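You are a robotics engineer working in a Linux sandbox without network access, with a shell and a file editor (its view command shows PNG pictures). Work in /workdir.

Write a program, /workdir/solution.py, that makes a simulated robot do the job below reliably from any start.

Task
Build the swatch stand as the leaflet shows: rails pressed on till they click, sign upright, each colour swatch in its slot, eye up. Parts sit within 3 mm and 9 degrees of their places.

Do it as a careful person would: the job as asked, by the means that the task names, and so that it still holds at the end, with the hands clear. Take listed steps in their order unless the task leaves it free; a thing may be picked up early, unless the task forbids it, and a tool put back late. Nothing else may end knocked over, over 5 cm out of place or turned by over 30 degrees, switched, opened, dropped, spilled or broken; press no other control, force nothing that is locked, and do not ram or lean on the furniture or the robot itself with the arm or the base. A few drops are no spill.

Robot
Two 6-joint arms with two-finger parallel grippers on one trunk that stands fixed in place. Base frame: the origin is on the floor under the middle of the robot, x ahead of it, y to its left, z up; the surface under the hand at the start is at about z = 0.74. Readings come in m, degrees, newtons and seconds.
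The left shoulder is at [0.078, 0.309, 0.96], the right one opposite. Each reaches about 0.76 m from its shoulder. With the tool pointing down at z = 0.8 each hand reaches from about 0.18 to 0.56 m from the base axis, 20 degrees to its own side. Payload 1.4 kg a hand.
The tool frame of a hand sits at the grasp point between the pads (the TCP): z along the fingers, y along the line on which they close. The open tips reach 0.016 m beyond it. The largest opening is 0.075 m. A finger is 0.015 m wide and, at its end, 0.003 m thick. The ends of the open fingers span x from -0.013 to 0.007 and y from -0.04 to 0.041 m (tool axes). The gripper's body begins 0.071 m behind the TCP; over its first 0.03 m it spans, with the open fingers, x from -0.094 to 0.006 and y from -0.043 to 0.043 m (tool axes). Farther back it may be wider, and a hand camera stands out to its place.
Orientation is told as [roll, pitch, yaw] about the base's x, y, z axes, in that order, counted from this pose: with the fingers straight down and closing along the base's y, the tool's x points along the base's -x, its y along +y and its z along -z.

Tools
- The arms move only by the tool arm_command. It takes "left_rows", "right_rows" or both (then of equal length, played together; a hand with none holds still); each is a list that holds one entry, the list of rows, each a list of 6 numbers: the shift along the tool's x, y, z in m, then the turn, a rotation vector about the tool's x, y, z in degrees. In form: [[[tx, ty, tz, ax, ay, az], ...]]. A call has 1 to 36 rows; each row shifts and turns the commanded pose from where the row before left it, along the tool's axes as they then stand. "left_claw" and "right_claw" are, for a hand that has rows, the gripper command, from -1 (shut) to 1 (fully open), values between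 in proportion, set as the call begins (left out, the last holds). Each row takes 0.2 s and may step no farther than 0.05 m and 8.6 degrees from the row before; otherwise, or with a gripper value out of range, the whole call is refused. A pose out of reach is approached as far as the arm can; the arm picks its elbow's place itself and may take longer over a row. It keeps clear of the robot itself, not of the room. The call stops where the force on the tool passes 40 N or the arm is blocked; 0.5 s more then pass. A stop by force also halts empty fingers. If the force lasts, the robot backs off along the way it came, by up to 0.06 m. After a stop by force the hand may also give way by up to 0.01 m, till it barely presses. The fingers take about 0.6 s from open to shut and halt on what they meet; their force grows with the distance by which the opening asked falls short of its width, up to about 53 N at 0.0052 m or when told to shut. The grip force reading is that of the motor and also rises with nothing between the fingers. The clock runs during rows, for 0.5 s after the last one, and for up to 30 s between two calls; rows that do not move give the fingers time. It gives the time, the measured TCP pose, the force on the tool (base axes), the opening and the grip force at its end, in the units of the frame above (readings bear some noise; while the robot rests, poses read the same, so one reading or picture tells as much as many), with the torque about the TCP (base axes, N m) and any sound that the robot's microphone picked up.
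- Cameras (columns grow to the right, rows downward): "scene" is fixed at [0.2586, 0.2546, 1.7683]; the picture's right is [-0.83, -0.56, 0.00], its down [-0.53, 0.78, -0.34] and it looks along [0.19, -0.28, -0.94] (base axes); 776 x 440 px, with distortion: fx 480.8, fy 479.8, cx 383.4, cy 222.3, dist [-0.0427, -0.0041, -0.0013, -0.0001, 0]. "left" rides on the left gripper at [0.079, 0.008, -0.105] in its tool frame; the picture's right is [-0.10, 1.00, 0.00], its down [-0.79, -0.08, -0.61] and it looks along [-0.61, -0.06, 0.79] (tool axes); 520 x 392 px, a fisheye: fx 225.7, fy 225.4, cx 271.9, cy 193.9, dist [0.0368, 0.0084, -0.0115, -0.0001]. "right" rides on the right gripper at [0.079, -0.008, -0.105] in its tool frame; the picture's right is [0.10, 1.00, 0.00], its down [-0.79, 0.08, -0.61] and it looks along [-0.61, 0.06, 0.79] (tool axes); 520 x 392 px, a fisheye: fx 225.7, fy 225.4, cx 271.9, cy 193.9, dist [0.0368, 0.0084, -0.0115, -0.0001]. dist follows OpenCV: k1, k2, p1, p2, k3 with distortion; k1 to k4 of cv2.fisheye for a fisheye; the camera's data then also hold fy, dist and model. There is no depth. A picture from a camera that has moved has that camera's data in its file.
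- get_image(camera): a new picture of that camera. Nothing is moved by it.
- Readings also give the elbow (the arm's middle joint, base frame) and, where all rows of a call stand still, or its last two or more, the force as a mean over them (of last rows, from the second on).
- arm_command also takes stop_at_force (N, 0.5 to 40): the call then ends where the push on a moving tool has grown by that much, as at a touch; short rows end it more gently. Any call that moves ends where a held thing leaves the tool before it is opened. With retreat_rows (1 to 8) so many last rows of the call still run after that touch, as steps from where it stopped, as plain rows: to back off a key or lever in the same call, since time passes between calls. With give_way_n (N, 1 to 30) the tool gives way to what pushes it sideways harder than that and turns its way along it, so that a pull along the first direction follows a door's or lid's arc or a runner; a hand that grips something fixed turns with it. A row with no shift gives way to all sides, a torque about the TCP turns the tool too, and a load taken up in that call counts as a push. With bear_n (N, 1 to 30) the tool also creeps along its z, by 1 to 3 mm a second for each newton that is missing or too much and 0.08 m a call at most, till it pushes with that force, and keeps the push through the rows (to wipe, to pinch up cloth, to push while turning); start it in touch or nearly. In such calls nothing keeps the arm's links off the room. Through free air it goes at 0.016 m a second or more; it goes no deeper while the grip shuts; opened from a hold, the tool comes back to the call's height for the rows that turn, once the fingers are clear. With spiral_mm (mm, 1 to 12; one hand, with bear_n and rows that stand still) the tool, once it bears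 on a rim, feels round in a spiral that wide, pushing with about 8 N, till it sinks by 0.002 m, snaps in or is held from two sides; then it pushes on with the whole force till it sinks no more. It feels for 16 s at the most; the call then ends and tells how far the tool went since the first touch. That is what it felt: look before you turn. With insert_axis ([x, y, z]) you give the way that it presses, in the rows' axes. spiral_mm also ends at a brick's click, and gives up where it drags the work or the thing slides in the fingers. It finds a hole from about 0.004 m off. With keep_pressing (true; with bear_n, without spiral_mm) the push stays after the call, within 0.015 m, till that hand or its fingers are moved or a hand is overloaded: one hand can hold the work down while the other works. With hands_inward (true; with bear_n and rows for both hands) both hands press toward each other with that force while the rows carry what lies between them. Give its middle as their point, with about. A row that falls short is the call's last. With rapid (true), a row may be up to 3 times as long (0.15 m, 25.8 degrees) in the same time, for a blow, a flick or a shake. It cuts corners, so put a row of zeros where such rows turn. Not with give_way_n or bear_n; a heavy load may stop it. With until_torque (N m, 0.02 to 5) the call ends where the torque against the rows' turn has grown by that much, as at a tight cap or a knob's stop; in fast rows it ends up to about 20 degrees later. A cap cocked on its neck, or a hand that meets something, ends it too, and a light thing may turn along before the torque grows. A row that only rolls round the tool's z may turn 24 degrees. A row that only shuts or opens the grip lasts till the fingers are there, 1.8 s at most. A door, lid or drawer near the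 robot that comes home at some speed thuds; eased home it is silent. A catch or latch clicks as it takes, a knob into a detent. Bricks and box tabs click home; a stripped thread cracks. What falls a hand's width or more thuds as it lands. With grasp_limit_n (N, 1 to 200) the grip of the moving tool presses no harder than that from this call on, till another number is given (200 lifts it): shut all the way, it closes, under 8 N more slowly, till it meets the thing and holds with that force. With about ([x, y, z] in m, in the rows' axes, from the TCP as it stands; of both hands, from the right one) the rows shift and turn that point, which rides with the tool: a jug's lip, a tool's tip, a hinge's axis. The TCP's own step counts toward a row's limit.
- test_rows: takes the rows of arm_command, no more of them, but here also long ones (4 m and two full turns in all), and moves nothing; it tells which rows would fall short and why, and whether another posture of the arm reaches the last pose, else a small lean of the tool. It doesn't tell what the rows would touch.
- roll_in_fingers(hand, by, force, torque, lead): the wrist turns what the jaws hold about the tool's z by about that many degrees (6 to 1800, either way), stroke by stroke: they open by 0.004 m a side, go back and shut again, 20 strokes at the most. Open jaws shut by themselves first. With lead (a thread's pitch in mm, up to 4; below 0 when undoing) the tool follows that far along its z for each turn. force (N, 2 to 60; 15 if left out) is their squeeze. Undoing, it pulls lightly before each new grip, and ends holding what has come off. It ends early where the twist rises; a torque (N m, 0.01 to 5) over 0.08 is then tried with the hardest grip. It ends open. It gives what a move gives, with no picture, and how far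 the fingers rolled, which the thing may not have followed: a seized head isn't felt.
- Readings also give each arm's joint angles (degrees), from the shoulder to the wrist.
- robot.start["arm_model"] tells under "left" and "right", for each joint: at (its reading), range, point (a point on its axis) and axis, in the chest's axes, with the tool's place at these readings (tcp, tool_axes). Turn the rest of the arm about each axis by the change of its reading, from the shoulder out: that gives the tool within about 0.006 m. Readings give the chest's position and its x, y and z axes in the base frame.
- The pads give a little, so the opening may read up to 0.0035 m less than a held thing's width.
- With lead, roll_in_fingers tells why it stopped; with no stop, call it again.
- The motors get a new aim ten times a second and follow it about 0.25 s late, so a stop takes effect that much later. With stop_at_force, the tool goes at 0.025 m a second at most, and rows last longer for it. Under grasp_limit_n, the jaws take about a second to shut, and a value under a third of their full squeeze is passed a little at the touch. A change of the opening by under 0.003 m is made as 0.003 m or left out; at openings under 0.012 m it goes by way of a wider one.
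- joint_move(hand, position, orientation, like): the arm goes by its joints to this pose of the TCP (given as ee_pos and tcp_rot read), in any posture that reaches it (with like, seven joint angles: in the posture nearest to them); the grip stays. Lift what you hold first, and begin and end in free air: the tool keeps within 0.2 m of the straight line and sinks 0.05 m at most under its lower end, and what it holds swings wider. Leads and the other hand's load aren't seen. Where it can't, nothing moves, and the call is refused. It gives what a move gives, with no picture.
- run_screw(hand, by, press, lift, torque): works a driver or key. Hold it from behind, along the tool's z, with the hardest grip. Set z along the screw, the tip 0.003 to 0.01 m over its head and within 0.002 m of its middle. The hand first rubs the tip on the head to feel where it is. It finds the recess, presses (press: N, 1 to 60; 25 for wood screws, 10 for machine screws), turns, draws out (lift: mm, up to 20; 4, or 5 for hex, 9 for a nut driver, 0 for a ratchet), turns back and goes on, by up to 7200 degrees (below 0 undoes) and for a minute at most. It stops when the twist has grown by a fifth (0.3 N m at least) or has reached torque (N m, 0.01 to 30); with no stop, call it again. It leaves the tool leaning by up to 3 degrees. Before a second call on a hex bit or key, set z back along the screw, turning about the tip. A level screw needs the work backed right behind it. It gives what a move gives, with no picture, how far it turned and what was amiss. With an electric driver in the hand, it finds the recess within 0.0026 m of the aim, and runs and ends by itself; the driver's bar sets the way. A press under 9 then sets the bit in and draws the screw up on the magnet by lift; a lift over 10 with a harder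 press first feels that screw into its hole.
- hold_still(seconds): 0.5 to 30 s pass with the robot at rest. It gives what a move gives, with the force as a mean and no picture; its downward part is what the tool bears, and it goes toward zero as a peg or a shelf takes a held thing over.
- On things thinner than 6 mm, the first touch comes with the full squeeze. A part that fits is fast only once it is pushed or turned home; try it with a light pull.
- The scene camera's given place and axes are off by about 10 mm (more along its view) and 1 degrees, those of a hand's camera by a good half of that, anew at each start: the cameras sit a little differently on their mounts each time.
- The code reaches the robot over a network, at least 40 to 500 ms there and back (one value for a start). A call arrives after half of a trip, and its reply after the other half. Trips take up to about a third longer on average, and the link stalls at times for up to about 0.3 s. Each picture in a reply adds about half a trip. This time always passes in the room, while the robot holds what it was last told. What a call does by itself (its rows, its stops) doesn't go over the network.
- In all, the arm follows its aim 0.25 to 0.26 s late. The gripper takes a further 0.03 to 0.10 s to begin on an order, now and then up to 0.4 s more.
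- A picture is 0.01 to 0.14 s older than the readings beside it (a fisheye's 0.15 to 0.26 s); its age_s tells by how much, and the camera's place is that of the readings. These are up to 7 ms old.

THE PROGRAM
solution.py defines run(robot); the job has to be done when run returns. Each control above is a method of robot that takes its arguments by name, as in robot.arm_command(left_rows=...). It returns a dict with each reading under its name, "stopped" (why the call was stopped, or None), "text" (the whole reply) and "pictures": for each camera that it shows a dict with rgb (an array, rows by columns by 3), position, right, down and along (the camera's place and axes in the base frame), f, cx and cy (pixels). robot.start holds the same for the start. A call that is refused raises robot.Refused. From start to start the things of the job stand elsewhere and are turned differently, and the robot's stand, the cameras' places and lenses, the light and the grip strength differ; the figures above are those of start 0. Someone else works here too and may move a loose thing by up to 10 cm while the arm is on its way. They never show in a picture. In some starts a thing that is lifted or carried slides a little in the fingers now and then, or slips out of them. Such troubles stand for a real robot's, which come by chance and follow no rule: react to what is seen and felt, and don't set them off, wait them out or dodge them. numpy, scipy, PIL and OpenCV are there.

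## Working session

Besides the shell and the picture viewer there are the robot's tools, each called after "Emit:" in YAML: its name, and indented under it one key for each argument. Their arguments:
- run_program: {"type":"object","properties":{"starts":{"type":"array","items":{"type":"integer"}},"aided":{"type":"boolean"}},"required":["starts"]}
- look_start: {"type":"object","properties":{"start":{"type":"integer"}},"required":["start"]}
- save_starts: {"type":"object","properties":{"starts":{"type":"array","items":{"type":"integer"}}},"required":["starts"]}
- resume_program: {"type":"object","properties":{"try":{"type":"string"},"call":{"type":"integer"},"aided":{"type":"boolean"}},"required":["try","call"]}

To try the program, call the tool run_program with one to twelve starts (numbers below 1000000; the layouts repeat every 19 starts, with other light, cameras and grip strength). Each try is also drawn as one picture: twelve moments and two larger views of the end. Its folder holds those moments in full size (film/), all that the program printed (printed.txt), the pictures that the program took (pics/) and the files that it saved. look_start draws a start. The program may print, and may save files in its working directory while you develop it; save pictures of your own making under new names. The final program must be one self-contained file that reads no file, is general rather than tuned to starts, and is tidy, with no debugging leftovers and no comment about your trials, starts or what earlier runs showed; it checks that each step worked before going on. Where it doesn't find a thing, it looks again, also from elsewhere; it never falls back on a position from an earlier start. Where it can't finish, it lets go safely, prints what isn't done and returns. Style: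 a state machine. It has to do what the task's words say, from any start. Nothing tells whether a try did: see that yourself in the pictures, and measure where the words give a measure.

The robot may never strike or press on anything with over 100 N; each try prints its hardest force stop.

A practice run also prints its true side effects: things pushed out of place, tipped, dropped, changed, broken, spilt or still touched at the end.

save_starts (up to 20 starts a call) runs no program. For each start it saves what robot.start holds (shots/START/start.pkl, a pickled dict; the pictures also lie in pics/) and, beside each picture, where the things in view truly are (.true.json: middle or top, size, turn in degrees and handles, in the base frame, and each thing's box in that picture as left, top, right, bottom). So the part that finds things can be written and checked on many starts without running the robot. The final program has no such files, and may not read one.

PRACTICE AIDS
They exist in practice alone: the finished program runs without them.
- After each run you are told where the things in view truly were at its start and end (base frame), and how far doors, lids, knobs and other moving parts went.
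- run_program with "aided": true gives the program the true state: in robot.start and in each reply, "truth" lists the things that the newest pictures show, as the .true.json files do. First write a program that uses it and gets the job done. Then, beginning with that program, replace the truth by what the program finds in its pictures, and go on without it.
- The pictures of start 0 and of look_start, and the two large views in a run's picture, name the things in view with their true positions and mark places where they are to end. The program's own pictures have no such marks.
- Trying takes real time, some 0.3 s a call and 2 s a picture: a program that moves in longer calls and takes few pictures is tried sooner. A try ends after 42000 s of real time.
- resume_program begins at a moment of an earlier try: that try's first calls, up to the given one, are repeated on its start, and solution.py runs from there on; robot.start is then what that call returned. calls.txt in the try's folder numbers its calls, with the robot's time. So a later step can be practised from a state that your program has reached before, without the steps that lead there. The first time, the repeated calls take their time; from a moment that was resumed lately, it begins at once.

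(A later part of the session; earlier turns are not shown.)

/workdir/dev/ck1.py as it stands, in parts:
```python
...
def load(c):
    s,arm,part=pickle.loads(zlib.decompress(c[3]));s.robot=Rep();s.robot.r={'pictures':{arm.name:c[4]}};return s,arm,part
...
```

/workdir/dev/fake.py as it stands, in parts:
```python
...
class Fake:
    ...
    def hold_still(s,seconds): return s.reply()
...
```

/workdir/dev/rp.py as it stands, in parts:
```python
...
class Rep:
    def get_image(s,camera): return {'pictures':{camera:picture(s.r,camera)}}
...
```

```bash
cd /workdir; cat dev/devw.py; cat dev/drop.py; cat dev/lc0.py; cat dev/rp.py; cat dev/fake.py
```

```text
"""development wrapper: logs calls, fits and checkpoints"""
import sys,os,time,pickle,json,traceback,glob
os.environ['OMP_NUM_THREADS']=os.environ['OPENBLAS_NUM_THREADS']='1'
sys.path[:0]=['/workdir/src','/workdir/dev']
import a_base,b_rig,c_job
from c_job import *
cv2.setNumThreads(1)
np.set_printoptions(precision=1,suppress=True,linewidth=220)
SKIP=0;N=[0];LAST=[None];JOB=[None];IM={}
def say(*a):
    with open('say.txt','a') as f: print(*[round(float(x),2) if isinstance(x,(float,np.floating)) else x for x in a],file=f)
class Proxy:
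    def __init__(s,robot): s.robot=robot;s.start=robot.start;s.Refused=robot.Refused
    def __getattr__(s,name):
        def f(**kw):
            r=getattr(s.robot,name)(**kw);N[0]+=1;LAST[0]=r
            rec={k:v for k,v in r.items() if k!='pictures'}
            if 'pictures' in r and r['pictures']:
                rec['pictures']={c:{**p,'rgb':cv2.imencode('.jpg',p['rgb'],[1,97,cv2.IMWRITE_JPEG_SAMPLING_FACTOR,cv2.IMWRITE_JPEG_SAMPLING_FACTOR_444])[1]} for c,p in r['pictures'].items()}
            with open('calls.pk','ab') as g: pickle.dump((N[0],name,kw,rec),g)
            return r
        return f
def overlay(view,marks,tag,q):
    n=getattr(view,'n',N[0])
    with open('marks.pk','ab') as g: pickle.dump((n,tag,q,marks.pixels.astype(np.float32),marks.agreement(marks.pixels).astype(np.float16) if len(marks) else []),g)
_fit=a_base.fit;_hunt=a_base.choose;depth=[0]
def fit(view,frames,mk,need,**k):
    rel=[inv(view.arm.T)@f.T for f in frames];R=view.arm.T[:3,:3]
    q=_fit(view,frames,mk,need,**k)
    if not depth[0]:
        for f,A in list(zip(frames,rel))[:1]:
            d=difference(A,inv(view.arm.T)@f.T);m=mk();say('   see',getattr(view,'n',N[0]),f.name+'+'*(len(frames)>1),q,'OK' if q>=need else 'FAIL',len(m),'d',R@d[:3],np.degrees(R@d[3:]))
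        overlay(view,m,frames[0].name,q)
    return q
def hunt(views,body,scene,*a,**k):
    depth[0]+=1
    try: q=_hunt(views,body,scene,*a,**k)
    finally: depth[0]-=1
    if q: say('   hunt',N[0],body.name,q,body.T[:3,3],yaw_of(body.T),'up',body.T[:3,2])
    if q:
        for v in views[:1] if len(views)==1 or body.holder else []: overlay(v,Marks.on_bodies(v,[body],list({*scene,body})),body.name,q)
    return q
for m in(a_base,b_rig,c_job): m.fit=fit;m.choose=hunt
Arm.astray=False;Job.hands_gap=185
class Dev(Job):
    def note(s,*a): say('  #',*a)
    def look(s,arm):
        v=super().look(arm);v.n=N[0];s.truth=LAST[0].get('truth');return v
    def play(s,arm,commands,opening=None,rest=3,**o):
        s.q0=arm.joints;ok=super().play(arm,commands,opening,rest,**o);r=s.reply
        ex=[l for l in r['text'].split('\n') if l.strip() and not any(l.startswith(k) for k in('time_s','left_','right_','chest','left joints','right joints'))]
        if not getattr(s,'inmove',0) or ex or not ok: say('  ',N[0],arm.name[0],'play',o or '',arm.T[:3,3],'F',r[arm.name+'_force'],'op',arm.opening,r['stopped'] or '',ex or '')
        return ok
    def move(s,arm,*T,**o):
        s.inmove=1;dr,fr=arm.droop.copy(),arm.friction.copy()
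        for t in T:
            if arm.room(t)<0: say('   !! unreachable',t[:3,3],arm.inverse(t))
        ok=super().move(arm,*T,**o);s.inmove=0;d=difference(T[-1],arm.T)
        with open('moves.pk','ab') as g: pickle.dump(dict(n=N[0],h=arm.name,q0=s.q0,q=arm.joints,goal=arm.aim(T[-1]),cmd=arm.inverse(arm.command)[0],head=arm.heading,droop=dr,fr=fr,ok=ok,o=o,held=bool(arm.held),mean=arm.mean),g)
        say('  ',N[0],arm.name[0],'to',T[-1][:3,3],'err',d[:3],np.degrees(d[3:]),'F',np.round(s.reply[arm.name+'_force']),'op',arm.opening)
        return ok
    def step(s,state):
        rb=s.robot;s.robot=None;rp=s.reply;s.reply={k:v for k,v in rp.items() if k!='pictures'}
        vw=s.views;s.views={}
        c=s.__class__;s.__class__=Dev;pickle.dump((s,state.__name__),open(f'ck_{N[0]:04d}_{state.__name__}.pk','wb'));s.robot=rb;s.__class__=c;s.views=vw
        say('==',N[0],state.__name__,'t',s.reply['time_s'],'cpu',time.process_time())
        if state.__name__=='back_off' and s.todo and SKIP and s.troubles>=SKIP and not any(a.held for a in s.arms) and s.todo[0].kind=='swatch':
            p=s.todo.pop(0);s.troubles=0;say('  # SKIP',p.name);s.lost=[t for t in s.lost if t is not p];s.scene.remove(p)
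            if not s.todo: return s.finish
        return super().step(state)
def resume(robot):
    """the checkpoint whose clock matches robot.start, if any"""
    if not os.path.exists('/workdir/dev/resume.txt'): return None
    for f in open('/workdir/dev/resume.txt').read().split():
        for g in glob.glob('/workdir/runs/'+f):
            s,name=pickle.load(open(g,'rb'))
            if robot.start.get('time_s',1)>0:
                N[0]=int(os.path.basename(g).split('_')[1]);return s,name
def run(robot,cls=Dev,first=None):
    p=Proxy(robot);got=resume(robot)
    if got: s,name=got;s.__class__=cls;s.robot=p;state=getattr(s,first or name)
    else: s=cls(p);state=None
    try: s.run(state)
    except Exception: say(traceback.format_exc());print(traceback.format_exc()[-150:])
    for a in s.arms: say(a.name,'off',np.degrees(a.mean[:6]),'sag',np.degrees(a.mean[6:12]),'fr',a.friction,'mount',a.camera.mean[:3,3])
    say('end',N[0],'t',s.reply['time_s'],'cpu',time.process_time(),'plinth',s.plinth.T[:3,3],yaw_of(s.plinth.T))
"""practice of the recovery: lets parts go once each, at a random moment of their carry"""
from devw import *
import devw
KINDS=('rail',);STOP='swatch';ONLY=None
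class Drop(Dev):
    def step(s,state):
        s.state=state.__name__
        if s.todo and s.todo[0].kind==STOP and s.state=='next_part': s.todo=[];return s.finish
        if ONLY and s.state=='next_part':
            while s.todo and s.todo[0].kind!='rail' and not any(s.todo[0].name.startswith(o) for o in ONLY): s.todo.pop(0)
        return super().step(state)
    def play(s,arm,commands,opening=None,rest=3,**o):
        if not hasattr(s,'rng'): s.rng=np.random.default_rng(int(os.getcwd().split('start')[-1]));s.fuse={}
        part=arm.held
        if part and part.kind in KINDS and opening is None and s.state in('pick','hand_over','carry') and not s.other(arm).held:
            left=s.fuse.setdefault(part.name,int(s.rng.integers(3,42)))
            s.fuse[part.name]-=len(commands)
            if 0<left<=len(commands):
                super().play(arm,commands[:left],rest=0);say('  # DROP',part.name,s.state,part.T[:3,3])
                super().play(arm,commands[left:left+2],arm.grip_width+4,rest=1);super().play(arm,[],0,rest=3)
                return super().play(arm,[],rest=1)
        return super().play(arm,commands,opening,rest,**o)
    def locate(s,thing,place,views):
        rb,rp,c=s.robot,s.reply,s.__class__;s.robot=None;s.reply={};s.__class__=Job
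        for v in views: v.levels={0:v.levels[0]}
        pickle.dump((s,thing,place,views,getattr(s,'truth',None)),open(f'loc_{N[0]:04d}.pk','wb'));s.robot,s.reply,s.__class__=rb,rp,c
        return super().locate(thing,place,views)
def run(robot): devw.run(robot,Drop)
from rp import *
quiet()
def loc(c):
    r,n=c.split(':');return pickle.load(open(glob.glob(f'/workdir/runs/*_start{r}/loc_{int(n):04d}.pk')[-1],'rb'))
if __name__=='__main__':
  ims=[]
  for c in sys.argv[1:]:
    s,thing,place,views,truth=loc(c)
    print(c,thing.name,thing.T[:3,3],[(t['centre'],t['yaw'],t['tilt']) for t in truth if t['name']==thing.name])
    ims+=[draw(v,[],1.5,(70,0,470,240),c) for v in views]
  cv2.imwrite('v/a.png',montage(ims,3))
"""replay helpers"""
from pv import *
sys.path.insert(0,'/workdir/src');from c_job import *
import devw;sys.modules['wrap']=devw
np.set_printoptions(precision=2,suppress=True,linewidth=200)
def ck(d,n=None):
    fs=sorted(glob.glob(d+'/ck_*'));fs=[f for f in fs if n is None or int(os.path.basename(f).split('_')[1])<=n];f=fs[-1]
    return pickle.load(open(f,'rb'))[0],int(os.path.basename(f).split('_')[1])
def picture(r,name): p=r['pictures'][name];return {**p,'rgb':cv2.imdecode(p['rgb'],1)}
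def rebuild(s):
    """today's geometry on an old checkpoint"""
    B=Belief()
    for b in s.scene+s.unseen+[s.plinth,s.sign]: b.normals=getattr(b,'normals',np.eye(3));b.kind=getattr(b,'kind',b.name)
    for b,new in [(s.plinth,make_plinth(B)),(s.sign,make_sign(B))]+[(r,make_rail(B,k)) for k,r in s.rails.items()]+[(w,make_swatch(B)) for w in s.swatches]:
        if new.name=='swatch': new.colour[:]=b.colour[0]
        for a in('normals','low','high','colour','points','tangents','holes'): setattr(b,a,getattr(new,a))
    if not hasattr(s,'stations'): s.stations=[Frame(s.belief) for _ in range(6)];s.left_out=[]
    for b in s.unseen: b.holes=np.zeros((0,6))
    for b in s.trays.values():
        new=make_tray(B)
        for p in TRAY_PLACES*(b in s.scene): new.hole(*p,STRIP_TOP,2.6,15.8,chamfer=0)
        if len(b.low)>len(new.low): new.box((SIGN_STRIP_X - 7, -95, TRAY_FLOOR), (SIGN_STRIP_X + 7, 95, STRIP_TOP), "tray")
        for a in('normals','low','high','colour','points','tangents','holes'): setattr(b,a,getattr(new,a))
def calls(d):
    if d not in CALLS: CALLS[d]={k:(nm,kw,r) for k,nm,kw,r in recs(d+'/calls.pk')}
    return CALLS[d]
def states(run,name):
    d=folder(run);fs=sorted(glob.glob(d+'/ck_*'),key=os.path.getmtime);N=[int(os.path.basename(f).split('_')[1]) for f in fs]+[10**6]
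    return [(f,N[i],N[i+1]) for i,f in enumerate(fs) if f.endswith(name+'.pk')]
def yes(*a,**k): return True
class Rep:
    def get_image(s,camera): return {'pictures':{camera:picture(s.r,camera)}}
def replay(f,n0,n1):
    """job, and (n, arm) for each picture of the state; job.look(arm) then gives that picture"""
    s=pickle.load(open(f,'rb'))[0];rebuild(s);s.__class__=Job;s.robot=Rep();C=calls(os.path.dirname(f));s.play=yes
    def gen():
        for k in range(n0+1,min(n1,max(C))+1):
            nm,kw,r=C[k]
            if nm!='get_image':
                for a in s.arms:a.read(r)
            elif not(k+2 in C and C[k+2][1]==kw and all(not any(x) for x in list(C[k+1][1].values())[0][0])):
                s.robot.r=r;yield k,[a for a in s.arms if a.name==kw['camera']][0]
    return s,gen()
def around(view,body,half=45,sc=5,text='',scene=None):
    c=np.clip(view.project(apply(body.T,(0,0,body.height/2))).astype(int),half,(520-half,392-half))
    return draw(view,[Marks.on_bodies(view,[body],scene or [body])],sc,(*(c-half),*(c+half)),text)
def quiet():
    for m in(devw.a_base,devw.b_rig,devw.c_job): m.fit=devw._fit;m.choose=devw._hunt
CALLS={}
def case(run,n):
    """job state just before picture n (earlier pictures since the checkpoint are skipped), and the view"""
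    d=folder(run);s,n0=ck(d,n-1);rebuild(s)
    if d not in CALLS: CALLS[d]={k:(nm,kw,r) for k,nm,kw,r in recs(d+'/calls.pk')}
    for k in range(n0+1,n):
        nm,kw,r=CALLS[d][k]
        if nm!='get_image':
            for a in s.arms:a.read(r)
    nm,kw,r=CALLS[d][n];arm=[a for a in s.arms if a.name==kw['camera']][0]
    return s,arm,View(arm,picture(r,arm.name),s.scene)
def draw(view,marks,sc=3,crop=(40,20,480,280),text=''):
    im=cv2.resize(view.rgb[:,:,::-1].astype(np.uint8),None,fx=sc,fy=sc,interpolation=cv2.INTER_CUBIC)
    for m in marks:
        for u,g in zip(m.pixels,m.agreement(m.pixels) if len(m) else []): cv2.circle(im,tuple(((u+.5)*sc*16-8).astype(int)),int(6+3*sc),(0,255,0) if g>.4 else (0,0,255),-1,cv2.LINE_AA,4)
    x0,y0,x1,y1=[int(c*sc) for c in crop];im=np.ascontiguousarray(im[y0:y1,x0:x1][::-1,::-1]);cv2.putText(im,text,(5,16),0,.5,(0,255,255),1);return im
"""kinematic stand-in for smoke tests: fake.py layout [max_calls]"""
import sys,os,pickle,json,glob,runpy,shutil;sys.path[:0]=['/workdir/src','/workdir/dev']
os.environ['OMP_NUM_THREADS']=os.environ['OPENBLAS_NUM_THREADS']='1'
from b_rig import *
CS={1:'grey blue purple yellow teal orange'.split(),-1:'red brown green black white pink'.split()}
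def truth(s):
    seen={};sw=set()
    for f in sorted(glob.glob(f'/workdir/shots/{s}/pics/*.true.json')):
        d=json.load(open(f));d=d if isinstance(d,list) else d.get('things',d)
        for t in d:
            if t['name']=='colour swatch': sw.add((*t['centre'],t['yaw']))
            else: seen[t['name']]=t
    return seen,np.array(sorted(sw))
class Fake:
    class Refused(Exception): pass
    def __init__(s,n,limit):
        st=pickle.load(open(f'/workdir/shots/{n}/start.pkl','rb'));s.start=s.r=st;s.B=B=Belief();s.arms={h:Arm(h,B,st) for h in('left','right')};s.n=0;s.limit=limit
        seen,sw=truth(n);s.bodies=[];z=np.zeros(6)
        def add(b,T,par=None): b.put(par,T,z);s.bodies.append(b);return b
        t=seen['swatch stand plinth'];s.pl=add(make_plinth(B),pose((*np.array(t['centre'][:2])*1000,740),rz(t['yaw'])))
        for g in(1,-1):
            w=sw[sw[:,1]*g>0];R=rz(w[0,3]+90);tr=add(make_tray(B),pose(np.r_[w[:,:2].mean(0)*1000,740]+R@(55,0,0),R))
            for c,(x,y) in zip(CS[g],TRAY_PLACES): b=add(make_swatch(B),tr.T@pose((x,y,4),rz(-90)));b.colour[:]=COLOURS[c]
            if g<0: add(make_sign(B),tr.T@pose((100,0,4),rz(-90)));tr.box((93,-95,4),(107,95,16),'tray')
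            else: add(make_rail(B,'high'),tr.T@(pose((95,0,4),rz(-90)) if n!=1 else pose((55,-16,15),rz(85)@rx(90))))
        for k in('low','middle'):
            t=seen[k+' rail'];b=make_rail(B,k);T=pose((*np.array(t['centre'][:2])*1000,744),rz(t['yaw']))
            add(b,T if t['tilt']<20 else T@pose((0,b.height/2,11),rx(90)))
        for a in s.arms.values(): a.mean=np.zeros(18);a.cmd=a.reading;a.op=75
    def reply(s,stopped=None,text=''):
        r=dict(s.r,stopped=stopped,text=text,time_s=s.n*1.);r.pop('pictures',None)
        for h,a in s.arms.items():
            r[h+'_ee_pos']=a.cmd[:3,3]/1000;r[h+'_tcp_rot']=Rotation.from_matrix(a.cmd[:3,:3]@TOOL_DOWN).as_euler('xyz',degrees=True);r[h+'_opening']=a.op/1000;a.read(r)
        s.r=r;s.n+=1
        if s.n>s.limit: raise RuntimeError('call limit')
        return r
    def hold_still(s,seconds): return s.reply()
    def floor(s,b):
        """lowest height at which a held body may have its origin"""
        p=apply(inv(s.pl.T),b.T[:3,3])
        if abs(p[0])>105 or abs(p[1])>92: return 743.9 if b.T[0,3]>400 else 740
        if 'rail' in b.name: return 753.4
        if b.name=='sign': return 753
        if b.name=='swatch': k=min(RAIL_Y,key=lambda k:abs(RAIL_Y[k]-p[1]));return 753.4+RAIL_HEIGHT[k]-10
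        return 0
    def arm_command(s,**kw):
        text=''
        for h,a in s.arms.items():
            if h+'_rows' not in kw: continue
            rows=kw[h+'_rows'][0];assert 0<len(rows)<=36
            if h+'_claw' in kw:
                op=37.5*(kw[h+'_claw']+1)
                if a.held and op>a.op+1:
                    b=a.held;a.held=None
                    if b.parent is a: b.put(None,shifted(b.T,UP*(s.floor(b)-b.T[2,3])*(b.name not in('plinth','tray'))),np.zeros(6))
                    if b.name in('plinth','tray'): b.mean=pose((*b.T[:2,3],740),rz(yaw_of(b.T)))
                    elif b.kind=='rail' and abs(b.T[2,3]-753.4)<.1 and b.parent is None:
                        b.fixed=1;L=inv(s.pl.T)@b.T;print(b.name,L[:3,3]-(0,RAIL_Y[b.name.split()[0]],13.4));b.mean=s.pl.T@pose((0,RAIL_Y[b.name.split()[0]],13.4))
                if not a.held:
                    tip=apply(a.T,(2,0,13.5))
                    for b in sorted(s.bodies,key=lambda b:b.name=='tray'):
                        p=apply(inv(b.T),tip);ins=((p>b.low[:,:3]-1)&(p<b.high[:,:3]+1)).all(1)
                        if ins.any():
                            w=(b.high-b.low)[ins][-1][np.abs(b.T[:3,:3].T@a.T[:3,1]).argmax()]
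                            if op<w<=a.op+1:
                                if getattr(b,'fixed',0): b=s.pl
                                a.held=b;a.op=w;L=inv(a.T)@b.T
                                if b.name in('plinth','tray'):
                                    for c in s.bodies:
                                        if c is not b and not c.parent and (b.outside(c.T[None,:3,3])[0,0,:2]<0).all(): c.put(b,inv(b.T)@c.T,np.zeros(6))
                                else:
                                    k=np.abs(L[1,:3]).argmax();v=L[:3,k]*np.sign(L[1,k]);c=apply(L,(b.low.min(0)+b.high.max(0))[:3]/2)
                                    L=pose((0,0,0),Rotation.align_vectors([(0,1,0)],[v])[0].as_matrix())@shifted(L,-c);L=shifted(L,c*(1,0,1))
                                b.put(a,L,np.zeros(6));break
                    if not a.held: a.op=op
            deep=0
            for r in rows:
                assert np.linalg.norm(r[:3])<=.05 and np.linalg.norm(r[3:])<=8.6,r
                a.cmd=a.cmd@pose(np.array(r[:3])*1000,Rotation.from_rotvec(r[3:],degrees=True).as_matrix())
                assert a.inverse(a.cmd)[1]>-.5 and frame_room(a.cmd)>-5,('reach',a.cmd,a.inverse(a.cmd))
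                deep|=a.cmd[2,3]<756 and a.cmd[0,3]<400
            s.reply();s.n-=1
            if a.held:
                if 'rail' in a.held.name and deep: text='heard: snap'
        return s.reply(None,text)
    def get_image(s,camera):
        a=s.arms[camera];p=dict(s.start['pictures'][camera]);v=View(a,p,[]);px=np.mgrid[0:520,0:260].reshape(2,-1).T.astype(float);R=v.rays(px);eye=a.camera.T[:3,3]
        d,*c=cast(s.bodies,eye,R);c=shaded(*c,SIDE_LIGHT);im=np.zeros((392,520,3),np.uint8);im[:260]=np.clip(c,0,255).reshape(520,260,3).transpose(1,0,2)
        for side in(-1,1):
            for o in(np.vstack([FINGER_OUTER,FINGER_ROOT[:3],FINGER_TIP]),np.vstack([FINGER_ROOT[2:0:-1],FINGER_ROOT[3:],FINGER_INNER])):
                o=np.linspace(o,np.roll(o,-1,0),5,axis=1).reshape(-1,3);cv2.fillPoly(im,[(v.project(v.finger(o,side),a.camera.mean)*16).astype(np.int32)],(70,70,72),cv2.LINE_8,4)
        T=a.reading@a.mount;p.update(position=T[:3,3]/1000,right=T[:3,0],down=T[:3,1],along=T[:3,2]);p['rgb']=cv2.GaussianBlur(im,(0,0),.8);s.n+=1
        return dict(stopped=None,text='',pictures={camera:p})
if __name__=='__main__':
    d=f'/workdir/runs/fake_start{sys.argv[1]}';shutil.rmtree(d,ignore_errors=True);os.makedirs(d);os.chdir(d)
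    f=Fake(int(sys.argv[1]),int(sys.argv[2]) if len(sys.argv)>2 else 3000);runpy.run_path('/workdir/solution.py')['run'](f);print('calls',f.n)
```

```bash
cd /workdir; ls runs/032_start303; cut -c1-220 runs/032_start303/say.txt | head -80
```

```text
calls.pk
calls.txt
ck_0000_calibrate.pk
ck_0010_find_trays.pk
ck_0024_find_parts.pk
ck_0024_find_plinth.pk
ck_0024_read_leaflet.pk
ck_0029_back_off.pk
ck_0030_draw_plinth.pk
ck_0030_search.pk
ck_0045_draw_plinth.pk
ck_0045_next_part.pk
ck_0045_pick.pk
ck_0054_back_off.pk
ck_0056_draw_plinth.pk
ck_0056_next_part.pk
ck_0056_pick.pk
ck_0056_search.pk
ck_0058_back_off.pk
ck_0060_draw_plinth.pk
ck_0060_next_part.pk
ck_0060_pick.pk
ck_0060_search.pk
ck_0072_carry.pk
ck_0072_next_part.pk
ck_0076_back_off.pk
ck_0078_search.pk
ck_0085_draw_plinth.pk
ck_0085_next_part.pk
ck_0085_pick.pk
ck_0095_pull_free.pk
ck_0099_back_off.pk
ck_0099_pick.pk
ck_0101_search.pk
ck_0108_back_off.pk
ck_0108_draw_plinth.pk
ck_0108_next_part.pk
ck_0108_pick.pk
ck_0109_search.pk
ck_0116_draw_plinth.pk
ck_0116_next_part.pk
ck_0116_pick.pk
ck_0126_pull_free.pk
ck_0130_back_off.pk
ck_0130_pick.pk
ck_0132_search.pk
ck_0139_draw_plinth.pk
ck_0139_next_part.pk
ck_0139_pick.pk
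ck_0148_pull_free.pk
ck_0152_back_off.pk
ck_0152_pick.pk
ck_0154_search.pk
ck_0161_draw_plinth.pk
ck_0161_next_part.pk
ck_0161_pick.pk
ck_0171_back_off.pk
ck_0173_finish.pk
ck_0173_give_up.pk
film
film.png
loc_0085.pk
loc_0108.pk
loc_0116.pk
loc_0139.pk
loc_0161.pk
marks.pk
moves.pk
pics
printed.txt
say.txt
solution.py
== 0 calibrate t 0.0 cpu 0.38
   1 l to [310. 330. 900.] err [-0.2 -1.1 -1.1] [-0.3 -0.1 -0.1] F [ 0. -0.  1.] op 75.0
   2 l play  [309.8 328.9 898.9] F [0.7, 0.8, 0.7] op 75.0  
   see 3 left 0.68 OK 128 d [0. 0. 0.] [0. 0. 0.]
   4 l play  [310.2 328.7 897.4] F [1.9, 0.7, 1.4] op 30.6  
   see 5 left 0.52 OK 128 d [0. 0. 0.] [0. 0. 0.]
   6 r to [ 310. -330.  900.] err [-0.3  2.3 -1.8] [ 0.2 -0.2 -0.3] F [ 0. -1.  0.] op 75.0
   7 r play  [ 309.7 -327.7  898.1] F [-1.2, 0.4, -0.5] op 75.0  
   see 8 right 0.64 OK 128 d [0. 0. 0.] [0. 0. 0.]
   9 r play  [ 309.9 -327.5  897.9] F [0.0, -0.3, 1.4] op 30.6  
   see 10 right 0.65 OK 128 d [0. 0. 0.] [0. 0. 0.]
== 10 find_trays t 11.7 cpu 0.63
   11 l to [430. 300. 970.] err [-1.3  0.8  0.2] [0.2 0.3 0.3] F [-2. -0. -1.] op 75.0
   hunt 12 tray 1.19 [545.2 278.4 740. ] -2.4 up [0. 0. 1.]
  # ['grey ', 'blue ', 'purpl', 'yello', 'teal ', 'orang'] [[95.0, 92.0, 83.0], [46.0, 62.0, 101.0], [75.0, 53.0, 89.0], [159.0, 123.0, 22.0], [39.0, 88.0, 80.0], [147.0, 70.0, 29.0]]
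   see 12 tray+ 0.84 OK 826 d [-0.1 -0.1  0.1] [0.1 0.  0. ]
   13 l to [501.4 289.7 890.1] err [0.9 0.7 0.7] [-0.1 -0.   0.2] F [-2. -0. -0.] op 75.0
   see 14 tray+ 0.72 OK 594 d [ 0.9 -1.2  2.3] [-0.   0.2  0. ]
   15 l to [505.9 268.8 890.1] err [ 0.3 -1.8 -1.7] [ 0.1  0.3 -0.5] F [-1. -0.  0.] op 75.0
   see 16 tray+ 0.62 OK 558 d [ 1.9 -0.1  0.3] [-0.4 -0.2 -0. ]
  # ['grey ', 'blue ', 'purpl', 'yello', 'teal ', 'orang'] [[95.0, 93.0, 84.0], [46.0, 62.0, 102.0], [79.0, 54.0, 93.0], [153.0, 118.0, 22.0], [42.0, 95.0, 85.0], [151.0, 72.0, 30.0]]
   17 l to [330. 340. 930.] err [0.6 0.8 0.4] [ 0.2 -0.4  0.2] F [3. 0. 0.] op 75.0
   18 r to [ 430. -300.  970.] err [-1.  -0.8  0. ] [-0.4  0.6 -0.1] F [-7. -2. -3.] op 75.0
   hunt 19 tray 1.23 [ 512.3 -308.6  740. ] -2.09 up [-0. -0.  1.]
  # ['grey ', 'blue ', 'purpl', 'yello', 'teal ', 'orang', 'red s', 'brown', 'green', 'black', 'white', 'pink '] [[114.0, 47.0, 36.0], [98.0, 70.0, 49.0], [56.0, 93.0, 53.0], [43.0, 39.0, 32.0], [138.0, 129.0, 114.0], [1
   see 19 tray+ 0.83 OK 777 d [ 0.  -0.2 -0.1] [ 0.3 -0.   0.1]
   20 r to [ 467.5 -299.   890. ] err [-0.5 -0.   0.7] [ 0.5 -0.2  0.2] F [-2. -0. -1.] op 75.0
   see 21 tray+ 0.79 OK 497 d [-2.4 -1.7  0.1] [-0.1  0.2 -0.1]
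   22 r to [ 467.3 -319.5  890. ] err [ 0.8 -2.6 -2.2] [-0.1  0.2 -0.3] F [ 1. -0. -0.] op 75.0
   see 23 tray+ 0.73 OK 563 d [ 2.7 -0.2  0.5] [-0.3 -0.4  0. ]
  # ['grey ', 'blue ', 'purpl', 'yello', 'teal ', 'orang', 'red s', 'brown', 'green', 'black', 'white', 'pink '] [[116.0, 47.0, 37.0], [97.0, 69.0, 48.0], [59.0, 98.0, 56.0], [43.0, 39.0, 33.0], [138.0, 130.0, 114.0], [1
   24 r to [ 330. -340.  930.] err [-0.6 -0.3  1.5] [-0.1 -0.1  0. ] F [ 2. -0.  0.] op 75.0
== 24 find_parts t 55.8 cpu 4.63
  # sign [np.float64(0.0976070873439312), np.float64(1.9385448694229126)]
   hunt 24 low rail 0.84 [584.6 278.3 744.1] -91.18 up [-0.  0.  1.]
   hunt 24 low rail 0.45 [574.8 278.8 754.7] -91.48 up [ 1. -0.  0.]
   hunt 24 low rail 0.43 [590.4 278.3 754.7] -91.48 up [-1.  0. -0.]
   hunt 24 low rail 0.6 [ 521.4 -335.6  755. ] -88.09 up [1. 0. 0.]
   hunt 24 low rail 0.6 [ 537.4 -334.4  755. ] -88.01 up [-1. -0. -0.]
   hunt 24 middle rail 0.52 [642.1 278.6 744.3] -91.12 up [-0.  0.  1.]
   hunt 24 middle rail 0.42 [576.5 279.1 754.5] -91.09 up [ 1. -0.  0.]
   hunt 24 middle rail 0.38 [608.6 278.9 754.6] -91.03 up [-1.  0. -0.]
   hunt 24 middle rail 0.85 [ 520.8 -334.8  755. ] -87.89 up [1. 0. 0.]
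   hunt 24 middle rail 0.84 [ 552.7 -334.8  755. ] -88.01 up [-1. -0. -0.]
   hunt 24 high rail 0.8 [644.4 278.1 744. ] -90.96 up [-0. -0.  1.]
   hunt 24 high rail 0.42 [598.4 275.2 755.1] -91.08 up [ 1. -0.  0.]
   hunt 24 high rail 0.37 [624.8 279.  754.6] -90.99 up [-1.  0. -0.]
   hunt 24 high rail 0.6 [ 521.3 -335.8  755. ] -88.06 up [1. 0. 0.]
   hunt 24 high rail 0.6 [ 569.4 -333.4  755. ] -88.01 up [-1. -0. -0.]
  # [(517, 'l', [585.0, 278.0, 744.0]), (92, 'l', [575.0, 279.0, 755.0]), (91, 'l', [590.0, 278.0, 755.0]), (178, 'l', [521.0, -336.0, 755.0]), (179, 'l', [537.0, -334.0, 755.0]), (120, 'm', [642.0, 279.0, 744.0]), (72, 
   hunt 24 low rail 0.84 [584.7 279.3 744.1] -91.08 up [-0.  0.  1.]
   hunt 24 high rail 0.8 [644.5 278.  744. ] -91.0 up [-0. -0.  1.]
   hunt 24 middle rail 0.85 [ 520.9 -335.9  755.1] -88.0 up [1. 0. 0.]
== 24 read_leaflet t 55.8 cpu 43.71
== 24 find_plinth t 55.8 cpu 43.71
   25 l to [460.   55.4 950. ] err [-0.5  0.3  1.1] [ 0.1  0.  -0.3] F [-2.  1. -0.] op 75.0
   see 26 tray+ 0.93 OK 80 d [-0.5 -1.4 -0.4] [-0.2 -0.1 -0. ]
   hunt 26 plinth 0.84 [520.1 -21.3 740. ] -104.37 up [0. 0. 1.]
   27 l to [330. 340. 930.] err [ 1.9 -0.5 -0.3] [-0.2 -0.3  0.1] F [ 2. -1.  1.] op 75.0
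   28 r to [460.  -84.2 950. ] err [-1.1 -0.3  1.3] [ 0.1 -0.3  0. ] F [-3. -2.  0.] op 75.0
   see 29 tray+ 0.69 OK 211 d [-2.5  3.  -1.4] [0.3 0.1 0.1]
   see 29 plinth 0.95 OK 426 d [-34.6  -0.4  -0.5] [-0.1  0.3  0.7]
  # TROUBLE the plinth has moved
== 29 back_off t 101.2 cpu 46.58
   30 r to [ 330. -340.  930.] err [ 0.2  1.2 -0.2] [0.5 0.4 0.5] F [2. 0. 1.] op 75.0
== 30 search t 105.7 cpu 46.61
== 30 draw_plinth t 105.7 cpu 46.61
  # room 20.19 -126.55 73.06
  # plan plinth right 33 33 [ 5.6 78.5 29.7] [-0.6  0.  -0.8] [355.  -5.]
   31 r to [577.2 -69.7 854.5] err [2.9 2.  3.1] [ 0.1 -0.6  0.1] F [2. 1. 0.] op 40.0
   see 32 plinth 0.79 OK 360 d [-3.4  1.8 -0.2] [0.2 0.4 0.5]
   33 r to [576.8 -70.6 794.6] err [-1.6  2.3  2.8] [ 0.3 -0.   0.2] F [ 0. -0.  1.] op 40.0
   see 34 plinth 0.74 OK 340 d [-1.6  0.6  0. ] [-0.2 -0.1  0. ]
   35 r to [576.2 -71.5 794.7] err [-1.4  0.4 -1.2] [0.  0.1 0.1] F [1. 1. 1.] op 40.0
   36 r to [576.2 -71.5 769.7] err [-2.   0.8 -2.1] [0.  0.3 0.2] F [-3. -1.  1.] op 40.0
   see 37 plinth 0.68 OK 326 d [-1.2 -2.3 -0.3] [ 0.1 -0.1  0.1]
   see 37 plinth 0.68 OK 323 d [-1.2 -2.4 -0.3] [ 0.1 -0.1  0.1]
   38 r to [574.9 -73.5 769.7] err [ 0.8  0.7 -1. ] [-0.3 -0.  -0. ] F [ 5.  1. -1.] op 40.0
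   39 r play  [574.5 -74.  768.7] F [5.9, 2.9, 0.1] op 17.8  
   41 r to [348.8 -83.5 769.7] err [ -4.1 -12.7  -0.3] [-1.9  0.8 -0.7] F [-2. -7.  4.] op 17.9
```

```bash
cd /workdir; cut -c1-220 runs/032_start303/say.txt | sed -n 80,175p; cat dev/tr0.py; tail -5 runs/032_start303/say.txt
```

```text
   41 r to [348.8 -83.5 769.7] err [ -4.1 -12.7  -0.3] [-1.9  0.8 -0.7] F [-2. -7.  4.] op 17.9
   42 r play  [347.9 -91.8 769.4] F [-0.6, -2.5, 2.3] op 39.9  
   43 r to [347.9 -91.8 829.4] err [-1.9 -1.9 -1.3] [-0.1  0.  -0.1] F [ 0.  0. -2.] op 39.9
   see 44 plinth 0.76 OK 345 d [ 3.7 -0.7  1.6] [ 0.2 -0.  -0.2]
   45 r to [ 330. -340.  930.] err [1.  0.2 0.9] [-0.1 -0.3 -0.4] F [ 1. -0. -1.] op 39.9
== 45 draw_plinth t 145.1 cpu 48.03
  # room 20.76 17.19 0.98
== 45 next_part t 145.1 cpu 48.41
== 45 pick t 145.1 cpu 48.41
  # grasp low rail 3.15 left 32.0 [ 0.  13.   0.  20.   0.   2.2]
   46 l to [570.  256.2 821.3] err [ 1.1 -0.4  4.9] [-0.1 -0.4  0. ] F [4. 0. 2.] op 32.5
   see 47 tray+ 0.91 OK 639 d [6.3 0.4 2.2] [-0.1 -0.5 -0.1]
   see 47 low rail 0.74 OK 318 d [1.6 1.  0.2] [ 0.1 -0.1  0.2]
   48 l to [588.1 252.4 786.3] err [0.9 4.3 0.9] [ 0.3 -0.4 -0.1] F [8. 1. 0.] op 32.5
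   see 49 tray+ 0.14 FAIL 630 d [0. 0. 0.] [0. 0. 0.]
   see 49 low rail 0.11 OK 274 d [-6.9  2.4 -3.4] [ 0.5  1.2 -0. ]
   see 49 low rail 0.08 OK 349 d [-6.5  0.9 -1.2] [ 0.1  0.6 -0. ]
   see 49 low rail 0.79 OK 275 d [-25.    2.7 -25.6] [ 0.8  5.3 -0.2]
  # track arm 137.66 275
   hunt 49 low rail 0.71 [631.6 248.9 743.8] -94.47 up [-0.  0.  1.]
   50 l to [588.5 252.2 786.3] err [-3.5  1.9 -5.9] [0.6 1.  0.1] F [6. 0. 6.] op 32.0
   51 l to [588.5 252.2 761.3] err [17.4  0.1 23.9] [ 0.1 -4.8 -0. ] F [-10.  -0.   6.] op 32.2
   53 l play  [579.1 253.9 761.1] F [-15.1, 0.5, 2.2] op 32.4  
   see 54 tray+ 0.22 FAIL 450 d [0. 0. 0.] [0. 0. 0.]
   see 54 low rail 0.03 FAIL 238 d [0. 0. 0.] [0. 0. 0.]
   see 54 low rail 0.1 OK 158 d [10.5 -4.2 -3.2] [-0.7 -0.3 -1.3]
   see 54 low rail 0.54 OK 237 d [24.8 -4.2 -0.9] [-1.5 -5.4 -1.3]
  # track arm 96.74 237
   hunt 54 low rail 0.83 [611.3 248.8 744.1] -95.24 up [-0.  0.  1.]
  # track moved 129.63 225
  # TROUBLE the low rail has moved
== 54 back_off t 163.7 cpu 52.54
   55 l to [561.8 272.  808. ] err [-15.7  -4.8 -23.6] [-1.   4.4 -0.6] F [-12.  -2.  -1.] op 32.5
   56 l to [330. 340. 930.] err [-2.2 -0.9 -3.4] [-0.2  1.9  0.5] F [ 2. -0. -0.] op 32.5
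== 56 search t 175.1 cpu 52.6
== 56 draw_plinth t 175.1 cpu 52.6
  # room 21.13 16.83 1.38
== 56 next_part t 175.1 cpu 52.95
== 56 pick t 175.1 cpu 52.95
  # grasp low rail 14.16 left 32.0 [ 0.   9.   0.  20.   9.   1.7]
   57 l to [599.8 251.9 822.6] err [-5.7  1.9 -7.6] [0.2 1.8 0.6] F [-1.  1. -0.] op 32.5
   see 58 tray+ 0.5 FAIL 604 d [0. 0. 0.] [0. 0. 0.]
   see 58 low rail 0.35 OK 231 d [14.  -9.  18.9] [-2.8 -2.9  0.9]
   see 58 low rail 0.4 OK 229 d [13.2 -4.6 22.2] [-0.7 -3.1  1.2]
  # track pushed 56.82 229
   see 58 low rail 0.58 OK 219 d [10.3  5.4 31.4] [-0.5 -2.5  1.1]
   hunt 58 low rail 0.81 [582.6 255.4 744.2] -96.37 up [-0.  0.  1.]
  # track moved 125.36 248
  # TROUBLE the low rail has moved
== 58 back_off t 184.7 cpu 58.0
   59 l to [599.8 269.4 862.8] err [ 0.1  1.4 -3.1] [0.3 0.3 0.2] F [ 1. -1. -1.] op 32.5
   60 l to [330. 340. 930.] err [0.7 0.2 1.4] [ 0.  -0.2 -0.3] F [ 0. -1.  0.] op 32.5
== 60 search t 196.5 cpu 58.05
== 60 draw_plinth t 196.5 cpu 58.05
  # room 18.7 14.4 1.38
== 60 next_part t 196.5 cpu 58.45
== 60 pick t 196.5 cpu 58.45
  # grasp low rail 2.84 left 32.0 [  0.   13.  180.   20.    0.    2.4]
   61 l to [570.4 254.6 821.4] err [-3.7 -0.9 -3.4] [ 0.1  0.9 -0. ] F [-2.  1.  0.] op 32.5
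   see 62 tray+ 0.61 OK 665 d [-15.8   2.9  -9.8] [ 0.4  2.9 -0.8]
   see 62 low rail 0.29 OK 344 d [12.7  2.6  1.1] [-0.1 -0.4  0.7]
   see 62 low rail 0.29 OK 343 d [12.8  2.7  1. ] [-0.  -0.4  0.7]
   see 62 low rail 0.83 OK 246 d [10.2 -6.4 12.1] [-1.  -2.5  0.6]
  # track arm 132.45 246
   63 l to [582.5 253.5 786.4] err [ 7.6 -3.7 13.5] [-0.8 -2.1  0.1] F [ 6. -1.  2.] op 32.5
   see 64 tray+ 0.64 OK 580 d [-0.   3.  -0.6] [ 0.2 -0.  -0.4]
   see 64 low rail 0.11 OK 261 d [-0.1  2.   0.4] [ 0.  -0.1  0.2]
   see 64 low rail 0.11 OK 260 d [-0.3  0.3  0.3] [-0.  -0.   0.2]
   see 64 low rail 0.76 OK 278 d [13.2 -4.1 11.2] [-0.9 -2.8  0.2]
  # track arm 130.36 278
   65 l to [581.6 251.6 786.5] err [ 5.4  0.3 -1.1] [-0.2 -1.3  0.5] F [-0.  0.  0.] op 32.5
   66 l to [581.6 251.6 761.5] err [ 4.9 -0.3  6.1] [-0.5 -1.3 -0. ] F [-0.  1.  1.] op 32.5
   see 67 tray+ 0.45 FAIL 448 d [0. 0. 0.] [0. 0. 0.]
   see 67 low rail 0.58 OK 256 d [ 8.4 -2.6  6.9] [-0.5 -1.3  0.2]
   see 67 low rail 0.58 OK 257 d [ 8.4 -2.6  6.9] [-0.5 -1.3  0.2]
   68 l to [584.8 250.9 761.7] err [ 4.7 -2.8  4.5] [-0.4 -1.3 -0.3] F [ 2. -0.  0.] op 32.5
   69 l to [584.8 250.9 761.7] err [ 6.2 -2.   5.9] [-0.6 -1.2  0.1] F [ 9. -2.  2.] op 32.5
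   70 l play  [591.9 249.9 767.6] F [5.1, -1.8, 3.1] op 21.1  
   71 l to [591.9 249.9 785.6] err [-4.1  1.4 -8.8] [0.1 1.2 0.2] F [ 4. -1. -0.] op 21.1
   72 l to [572.  251.8 832.6] err [-1.9  0.6 -3. ] [ 0.  -0.   0.3] F [-10.   2.  -3.] op 21.1
== 72 next_part t 226.3 cpu 63.25
== 72 carry t 226.3 cpu 63.25
  # DROP low rail carry [537.  255.3 806.3]
  # TROUBLE the low rail slipped out of the fingers
== 76 back_off t 231.7 cpu 63.31
   77 l to [526.2 235.3 887.3] err [-2.  -0.3 -0.8] [-0.3  0.7 -0. ] F [ 1.  0. -1.] op 0.0
   78 l to [330. 340. 930.] err [1.5 2.4 2.8] [ 0.2 -0.4  0.3] F [ 2. -0.  1.] op 0.0
== 78 search t 241.7 cpu 63.38
   79 l to [461.8 245.4 896.5] err [-2.1 -1.3 -1.1] [ 0.2  0.3 -0.2] F [-2.  1.  0.] op 74.4
   see 80 tray+ 0.69 OK 981 d [ 0.1  0.1 14.7] [-0.4 -1.4  0. ]
   see 80 tray+ 0.32 FAIL 55 d [0. 0. 0.] [0. 0. 0.]
   see 80 plinth 0.09 FAIL 114 d [0. 0. 0.] [0. 0. 0.]
   81 l to [503.5 191.  896.5] err [ 0.9 -0.9 -0.1] [-0.1 -0.2 -0.4] F [-2.  1. -0.] op 74.4
   see 82 tray+ 0.57 OK 538 d [-4.3 -7.4 -1.5] [-1.3  0.6 -0.1]
   see 82 tray+ 0.0 FAIL 0 d [0. 0. 0.] [0. 0. 0.]
   see 82 plinth 0.0 FAIL 0 d [0. 0. 0.] [0. 0. 0.]
"""true moves of things between pictures of an aided run"""
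from pv import *
for run in sys.argv[1:]:
    last={}
    for n,nm,kw,r in recs(folder(run)+'/calls.pk'):
        if nm!='get_image' or not r.get('truth'): continue
        sw=[t for t in r['truth'] if t['name']=='colour swatch' and t['centre'][1]>.1]
        row={t['name'][:8]:t for t in r['truth'] if t['name']!='colour swatch'}
        if len(sw)==6: row['Ltray']=dict(centre=np.mean([t['centre'] for t in sw],0).round(3).tolist(),yaw=sw[0]['yaw'])
        for k,t in row.items():
            if k in last and np.linalg.norm(np.subtract(t['centre'],last[k][1]))>.006 and n<90: print(run[-3:],k,last[k],'->',n,t['centre'],t['yaw'])
            last[k]=(n,t['centre'])
== 173 give_up t 715.1 cpu 357.12
== 173 finish t 715.1 cpu 357.12
left off [-3.3  7.2 -8.6 -3.5 -0.9  0.4] sag [ 0.  -5.  -1.8  3.9 11.3 -0.2] fr [0.1 0.7 0.7 0.6 0.1 0.2] mount [ 76.5   5.6 -99.3]
right off [-3.1  0.2 -0.   1.7 -1.   2.3] sag [0.  0.3 0.7 0.8 1.6 0. ] fr [0.2 0.4 0.3 0.3 0.3 0.3] mount [ 73.2 -11.4 -99.4]
end 173 t 715.1 cpu 357.12 plinth [353.8 -22.3 740.2] 178.89
```

View /workdir/v/a.png

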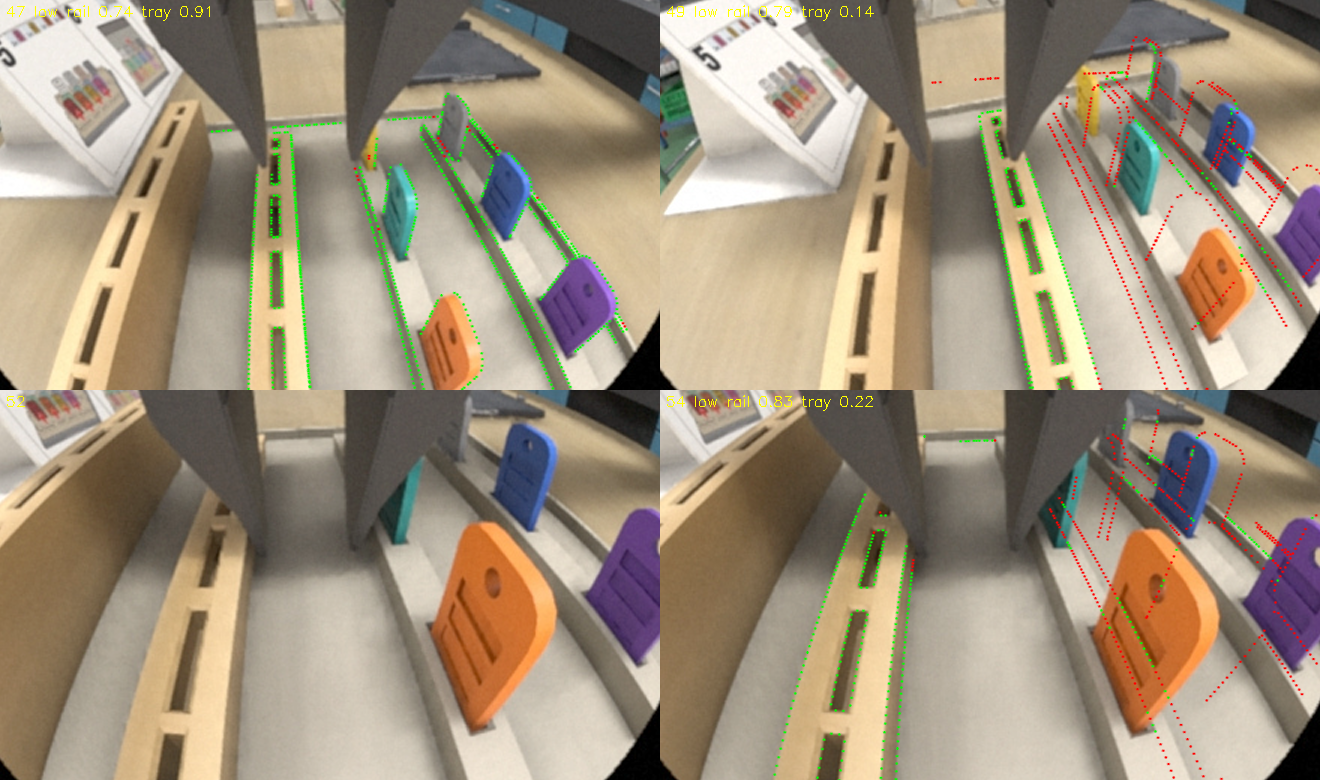

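```bash
cd /workdir; cat > dev/z.py <<'E'
import pickle,numpy as np
np.set_printoptions(precision=2,suppress=True,linewidth=200)
rows=pickle.load(open('/workdir/v/sw.pk','rb'))
A=np.array([r[4] for r in rows]);print(np.percentile(A,[10,50,75,90,95,98,99,99.5,99.9]))
for r in rows:
    if r[4]>.27 or r[3]>2.6 or r[0].endswith('303') and 44<r[1]<70: print(r[0],r[1],r[2][0],np.round(r[3:],2))
E
python3 dev/z.py | head -70
```

```text
[0.04 0.08 0.11 0.15 0.17 0.2  0.22 0.24 0.3 ]
029_start227 50 l [ 5.31  0.72 16.1  90.1  -1.    0.18]
029_start227 55 l [15.85  3.51 31.2  74.2  -1.    0.2 ]
031_start235 61 l [ 1.46  0.33 25.6  73.4   0.94  0.21]
031_start235 229 r [ 3.26  0.12 58.8  66.   -1.    0.19]
031_start238 44 r [ 2.77  0.1  94.8  58.    0.82  0.17]
031_start238 448 l [  1.49   0.47 141.    26.4    0.84   0.16]
031_start243 32 l [ 1.78  0.28 75.2  62.7   0.67  0.2 ]
031_start243 34 l [ 1.61  0.32 81.8  51.8   0.62  0.21]
031_start243 37 l [ 1.68  0.28 83.2  48.2   0.61  0.2 ]
031_start243 159 l [  1.52   0.28 106.1   38.3    0.82   0.2 ]
031_start243 291 l [ 1.31  0.28 98.9  54.5   0.81  0.21]
031_start245 1333 l [  2.18   0.31 116.3   60.6   -1.     0.21]
031_start245 2279 l [ 1.14  0.29 46.5  83.2   0.82  0.24]
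032_start301 59 l [ 3.9   0.07 38.2  69.8  -1.    0.25]
032_start303 47 l [ 1.86  0.14 39.7  81.    0.91  0.22]
032_start303 49 l [ 1.26  0.1  25.3  84.1   0.79  0.23]
032_start303 52 l [13.01  2.83 30.   76.9  -1.    0.23]
032_start303 54 l [ 1.83  0.11 31.   80.6   0.83  0.22]
032_start303 58 l [ 1.5   0.08 47.9  69.2   0.81  0.22]
032_start303 62 l [ 1.42  0.11 41.4  83.4   0.83  0.23]
032_start303 64 l [ 1.01  0.17 33.4  83.4   0.76  0.22]
032_start303 67 l [ 0.86  0.17 38.6  78.1   0.58  0.23]
```

```bash
cd /workdir; cat > solution.py <<'E'
import time,cv2,numpy as np
def run(robot):
    ims=[]
    for k in range(8):
        r=robot.get_image(camera='left');p=r['pictures']['left'];ims.append(p['rgb'][:,:,::-1][20:280,40:480][::-1,::-1])
        print(k,np.round(p['position'],4),np.round(p['along'],3),p['age_s'])
        time.sleep(0.05+0.02*k)
    cv2.imwrite('/workdir/v/a.png',np.vstack([np.hstack(ims[:4]),np.hstack(ims[4:])]))
    for k in range(3):
        r=robot.hold_still(seconds=0.5);print(r['time_s'],r['left_joint angles'],r['left_force'])
E
```

```text
(no output)
```

Emit:
resume_program:
  try: "032_start303"
  call: 48
  aided: true

```text
start 303: the program ran to its end; ended at 160 s after 11 calls; force stops 0; side effects: none; picture: runs/033_start303/film.png
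truly, at the start (base frame, m): swatch stand plinth middle [0.496, -0.018, 0.753], turned -104.0 degrees; colour swatch middle [0.435, -0.375, 0.769], turned -90.0 degrees; colour swatch middle [0.502, 0.354, 0.769], turned -91.0 degrees; colour swatch middle [0.5, 0.214, 0.769], turned -91.0 degrees; colour swatch middle [0.495, -0.235, 0.769], turned -90.0 degrees; colour swatch middle [0.435, -0.235, 0.769], turned -90.0 degrees; colour swatch middle [0.501, 0.284, 0.769], turned -91.0 degrees; colour swatch middle [0.441, 0.285, 0.769], turned -91.0 degrees; colour swatch middle [0.442, 0.355, 0.769], turned -91.0 degrees; colour swatch middle [0.495, -0.305, 0.769], turned -90.0 degrees; colour swatch middle [0.44, 0.215, 0.769], turned -91.0 degrees; colour swatch middle [0.435, -0.305, 0.769], turned -90.0 degrees; colour swatch middle [0.495, -0.375, 0.769], turned -90.0 degrees; header sign middle [0.62, -0.305, 0.808], turned -90.0 degrees; low rail middle [0.561, 0.283, 0.752], turned -91.0 degrees; middle rail middle [0.546, -0.331, 0.755], turned -88.0 degrees
truly, at the end (base frame, m): swatch stand plinth middle [0.349, -0.004, 0.753], turned -178.0 degrees; colour swatch middle [0.435, -0.375, 0.769], turned -90.0 degrees; colour swatch middle [0.502, 0.354, 0.769], turned -91.0 degrees; colour swatch middle [0.5, 0.214, 0.769], turned -91.0 degrees; colour swatch middle [0.495, -0.235, 0.769], turned -90.0 degrees; colour swatch middle [0.435, -0.235, 0.769], turned -90.0 degrees; colour swatch middle [0.501, 0.284, 0.769], turned -91.0 degrees; colour swatch middle [0.441, 0.285, 0.769], turned -91.0 degrees; colour swatch middle [0.442, 0.355, 0.769], turned -91.0 degrees; colour swatch middle [0.495, -0.305, 0.769], turned -90.0 degrees; colour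 swatch middle [0.44, 0.215, 0.769], turned -91.0 degrees; colour swatch middle [0.435, -0.305, 0.769], turned -90.0 degrees; colour swatch middle [0.495, -0.375, 0.769], turned -90.0 degrees; header sign middle [0.62, -0.305, 0.808], turned -90.0 degrees; low rail middle [0.561, 0.283, 0.752], turned -91.0 degrees; middle rail middle [0.546, -0.331, 0.755], turned -88.0 degrees
0 [0.5834 0.3988 0.8609] [-0.134 -0.831 -0.54 ] 0.229
1 [0.5832 0.3988 0.8604] [-0.135 -0.831 -0.54 ] 0.219
2 [0.5832 0.3988 0.8604] [-0.135 -0.831 -0.54 ] 0.206
3 [0.5831 0.3988 0.8604] [-0.135 -0.831 -0.54 ] 0.227
4 [0.583  0.3988 0.8603] [-0.135 -0.831 -0.54 ] 0.234
5 [0.583  0.3988 0.8603] [-0.136 -0.831 -0.54 ] 0.204
6 [0.5819 0.3989 0.8585] [-0.14  -0.831 -0.539] 0.218
7 [0.5818 0.3989 0.8585] [-0.14  -0.831 -0.539] 0.218
158.2 [-0.3, 76.3, 0.0, 25.7, 84.1, 71.0, -92.5] [5.4, 0.2, 0.8]
159.2 [-0.3, 76.3, 0.0, 25.7, 84.1, 71.0, -92.5] [4.6, 0.1, 0.4]
160.3 [-0.3, 76.3, 0.0, 25.8, 84.1, 71.0, -92.5] [5.2, 0.1, 0.8]
```

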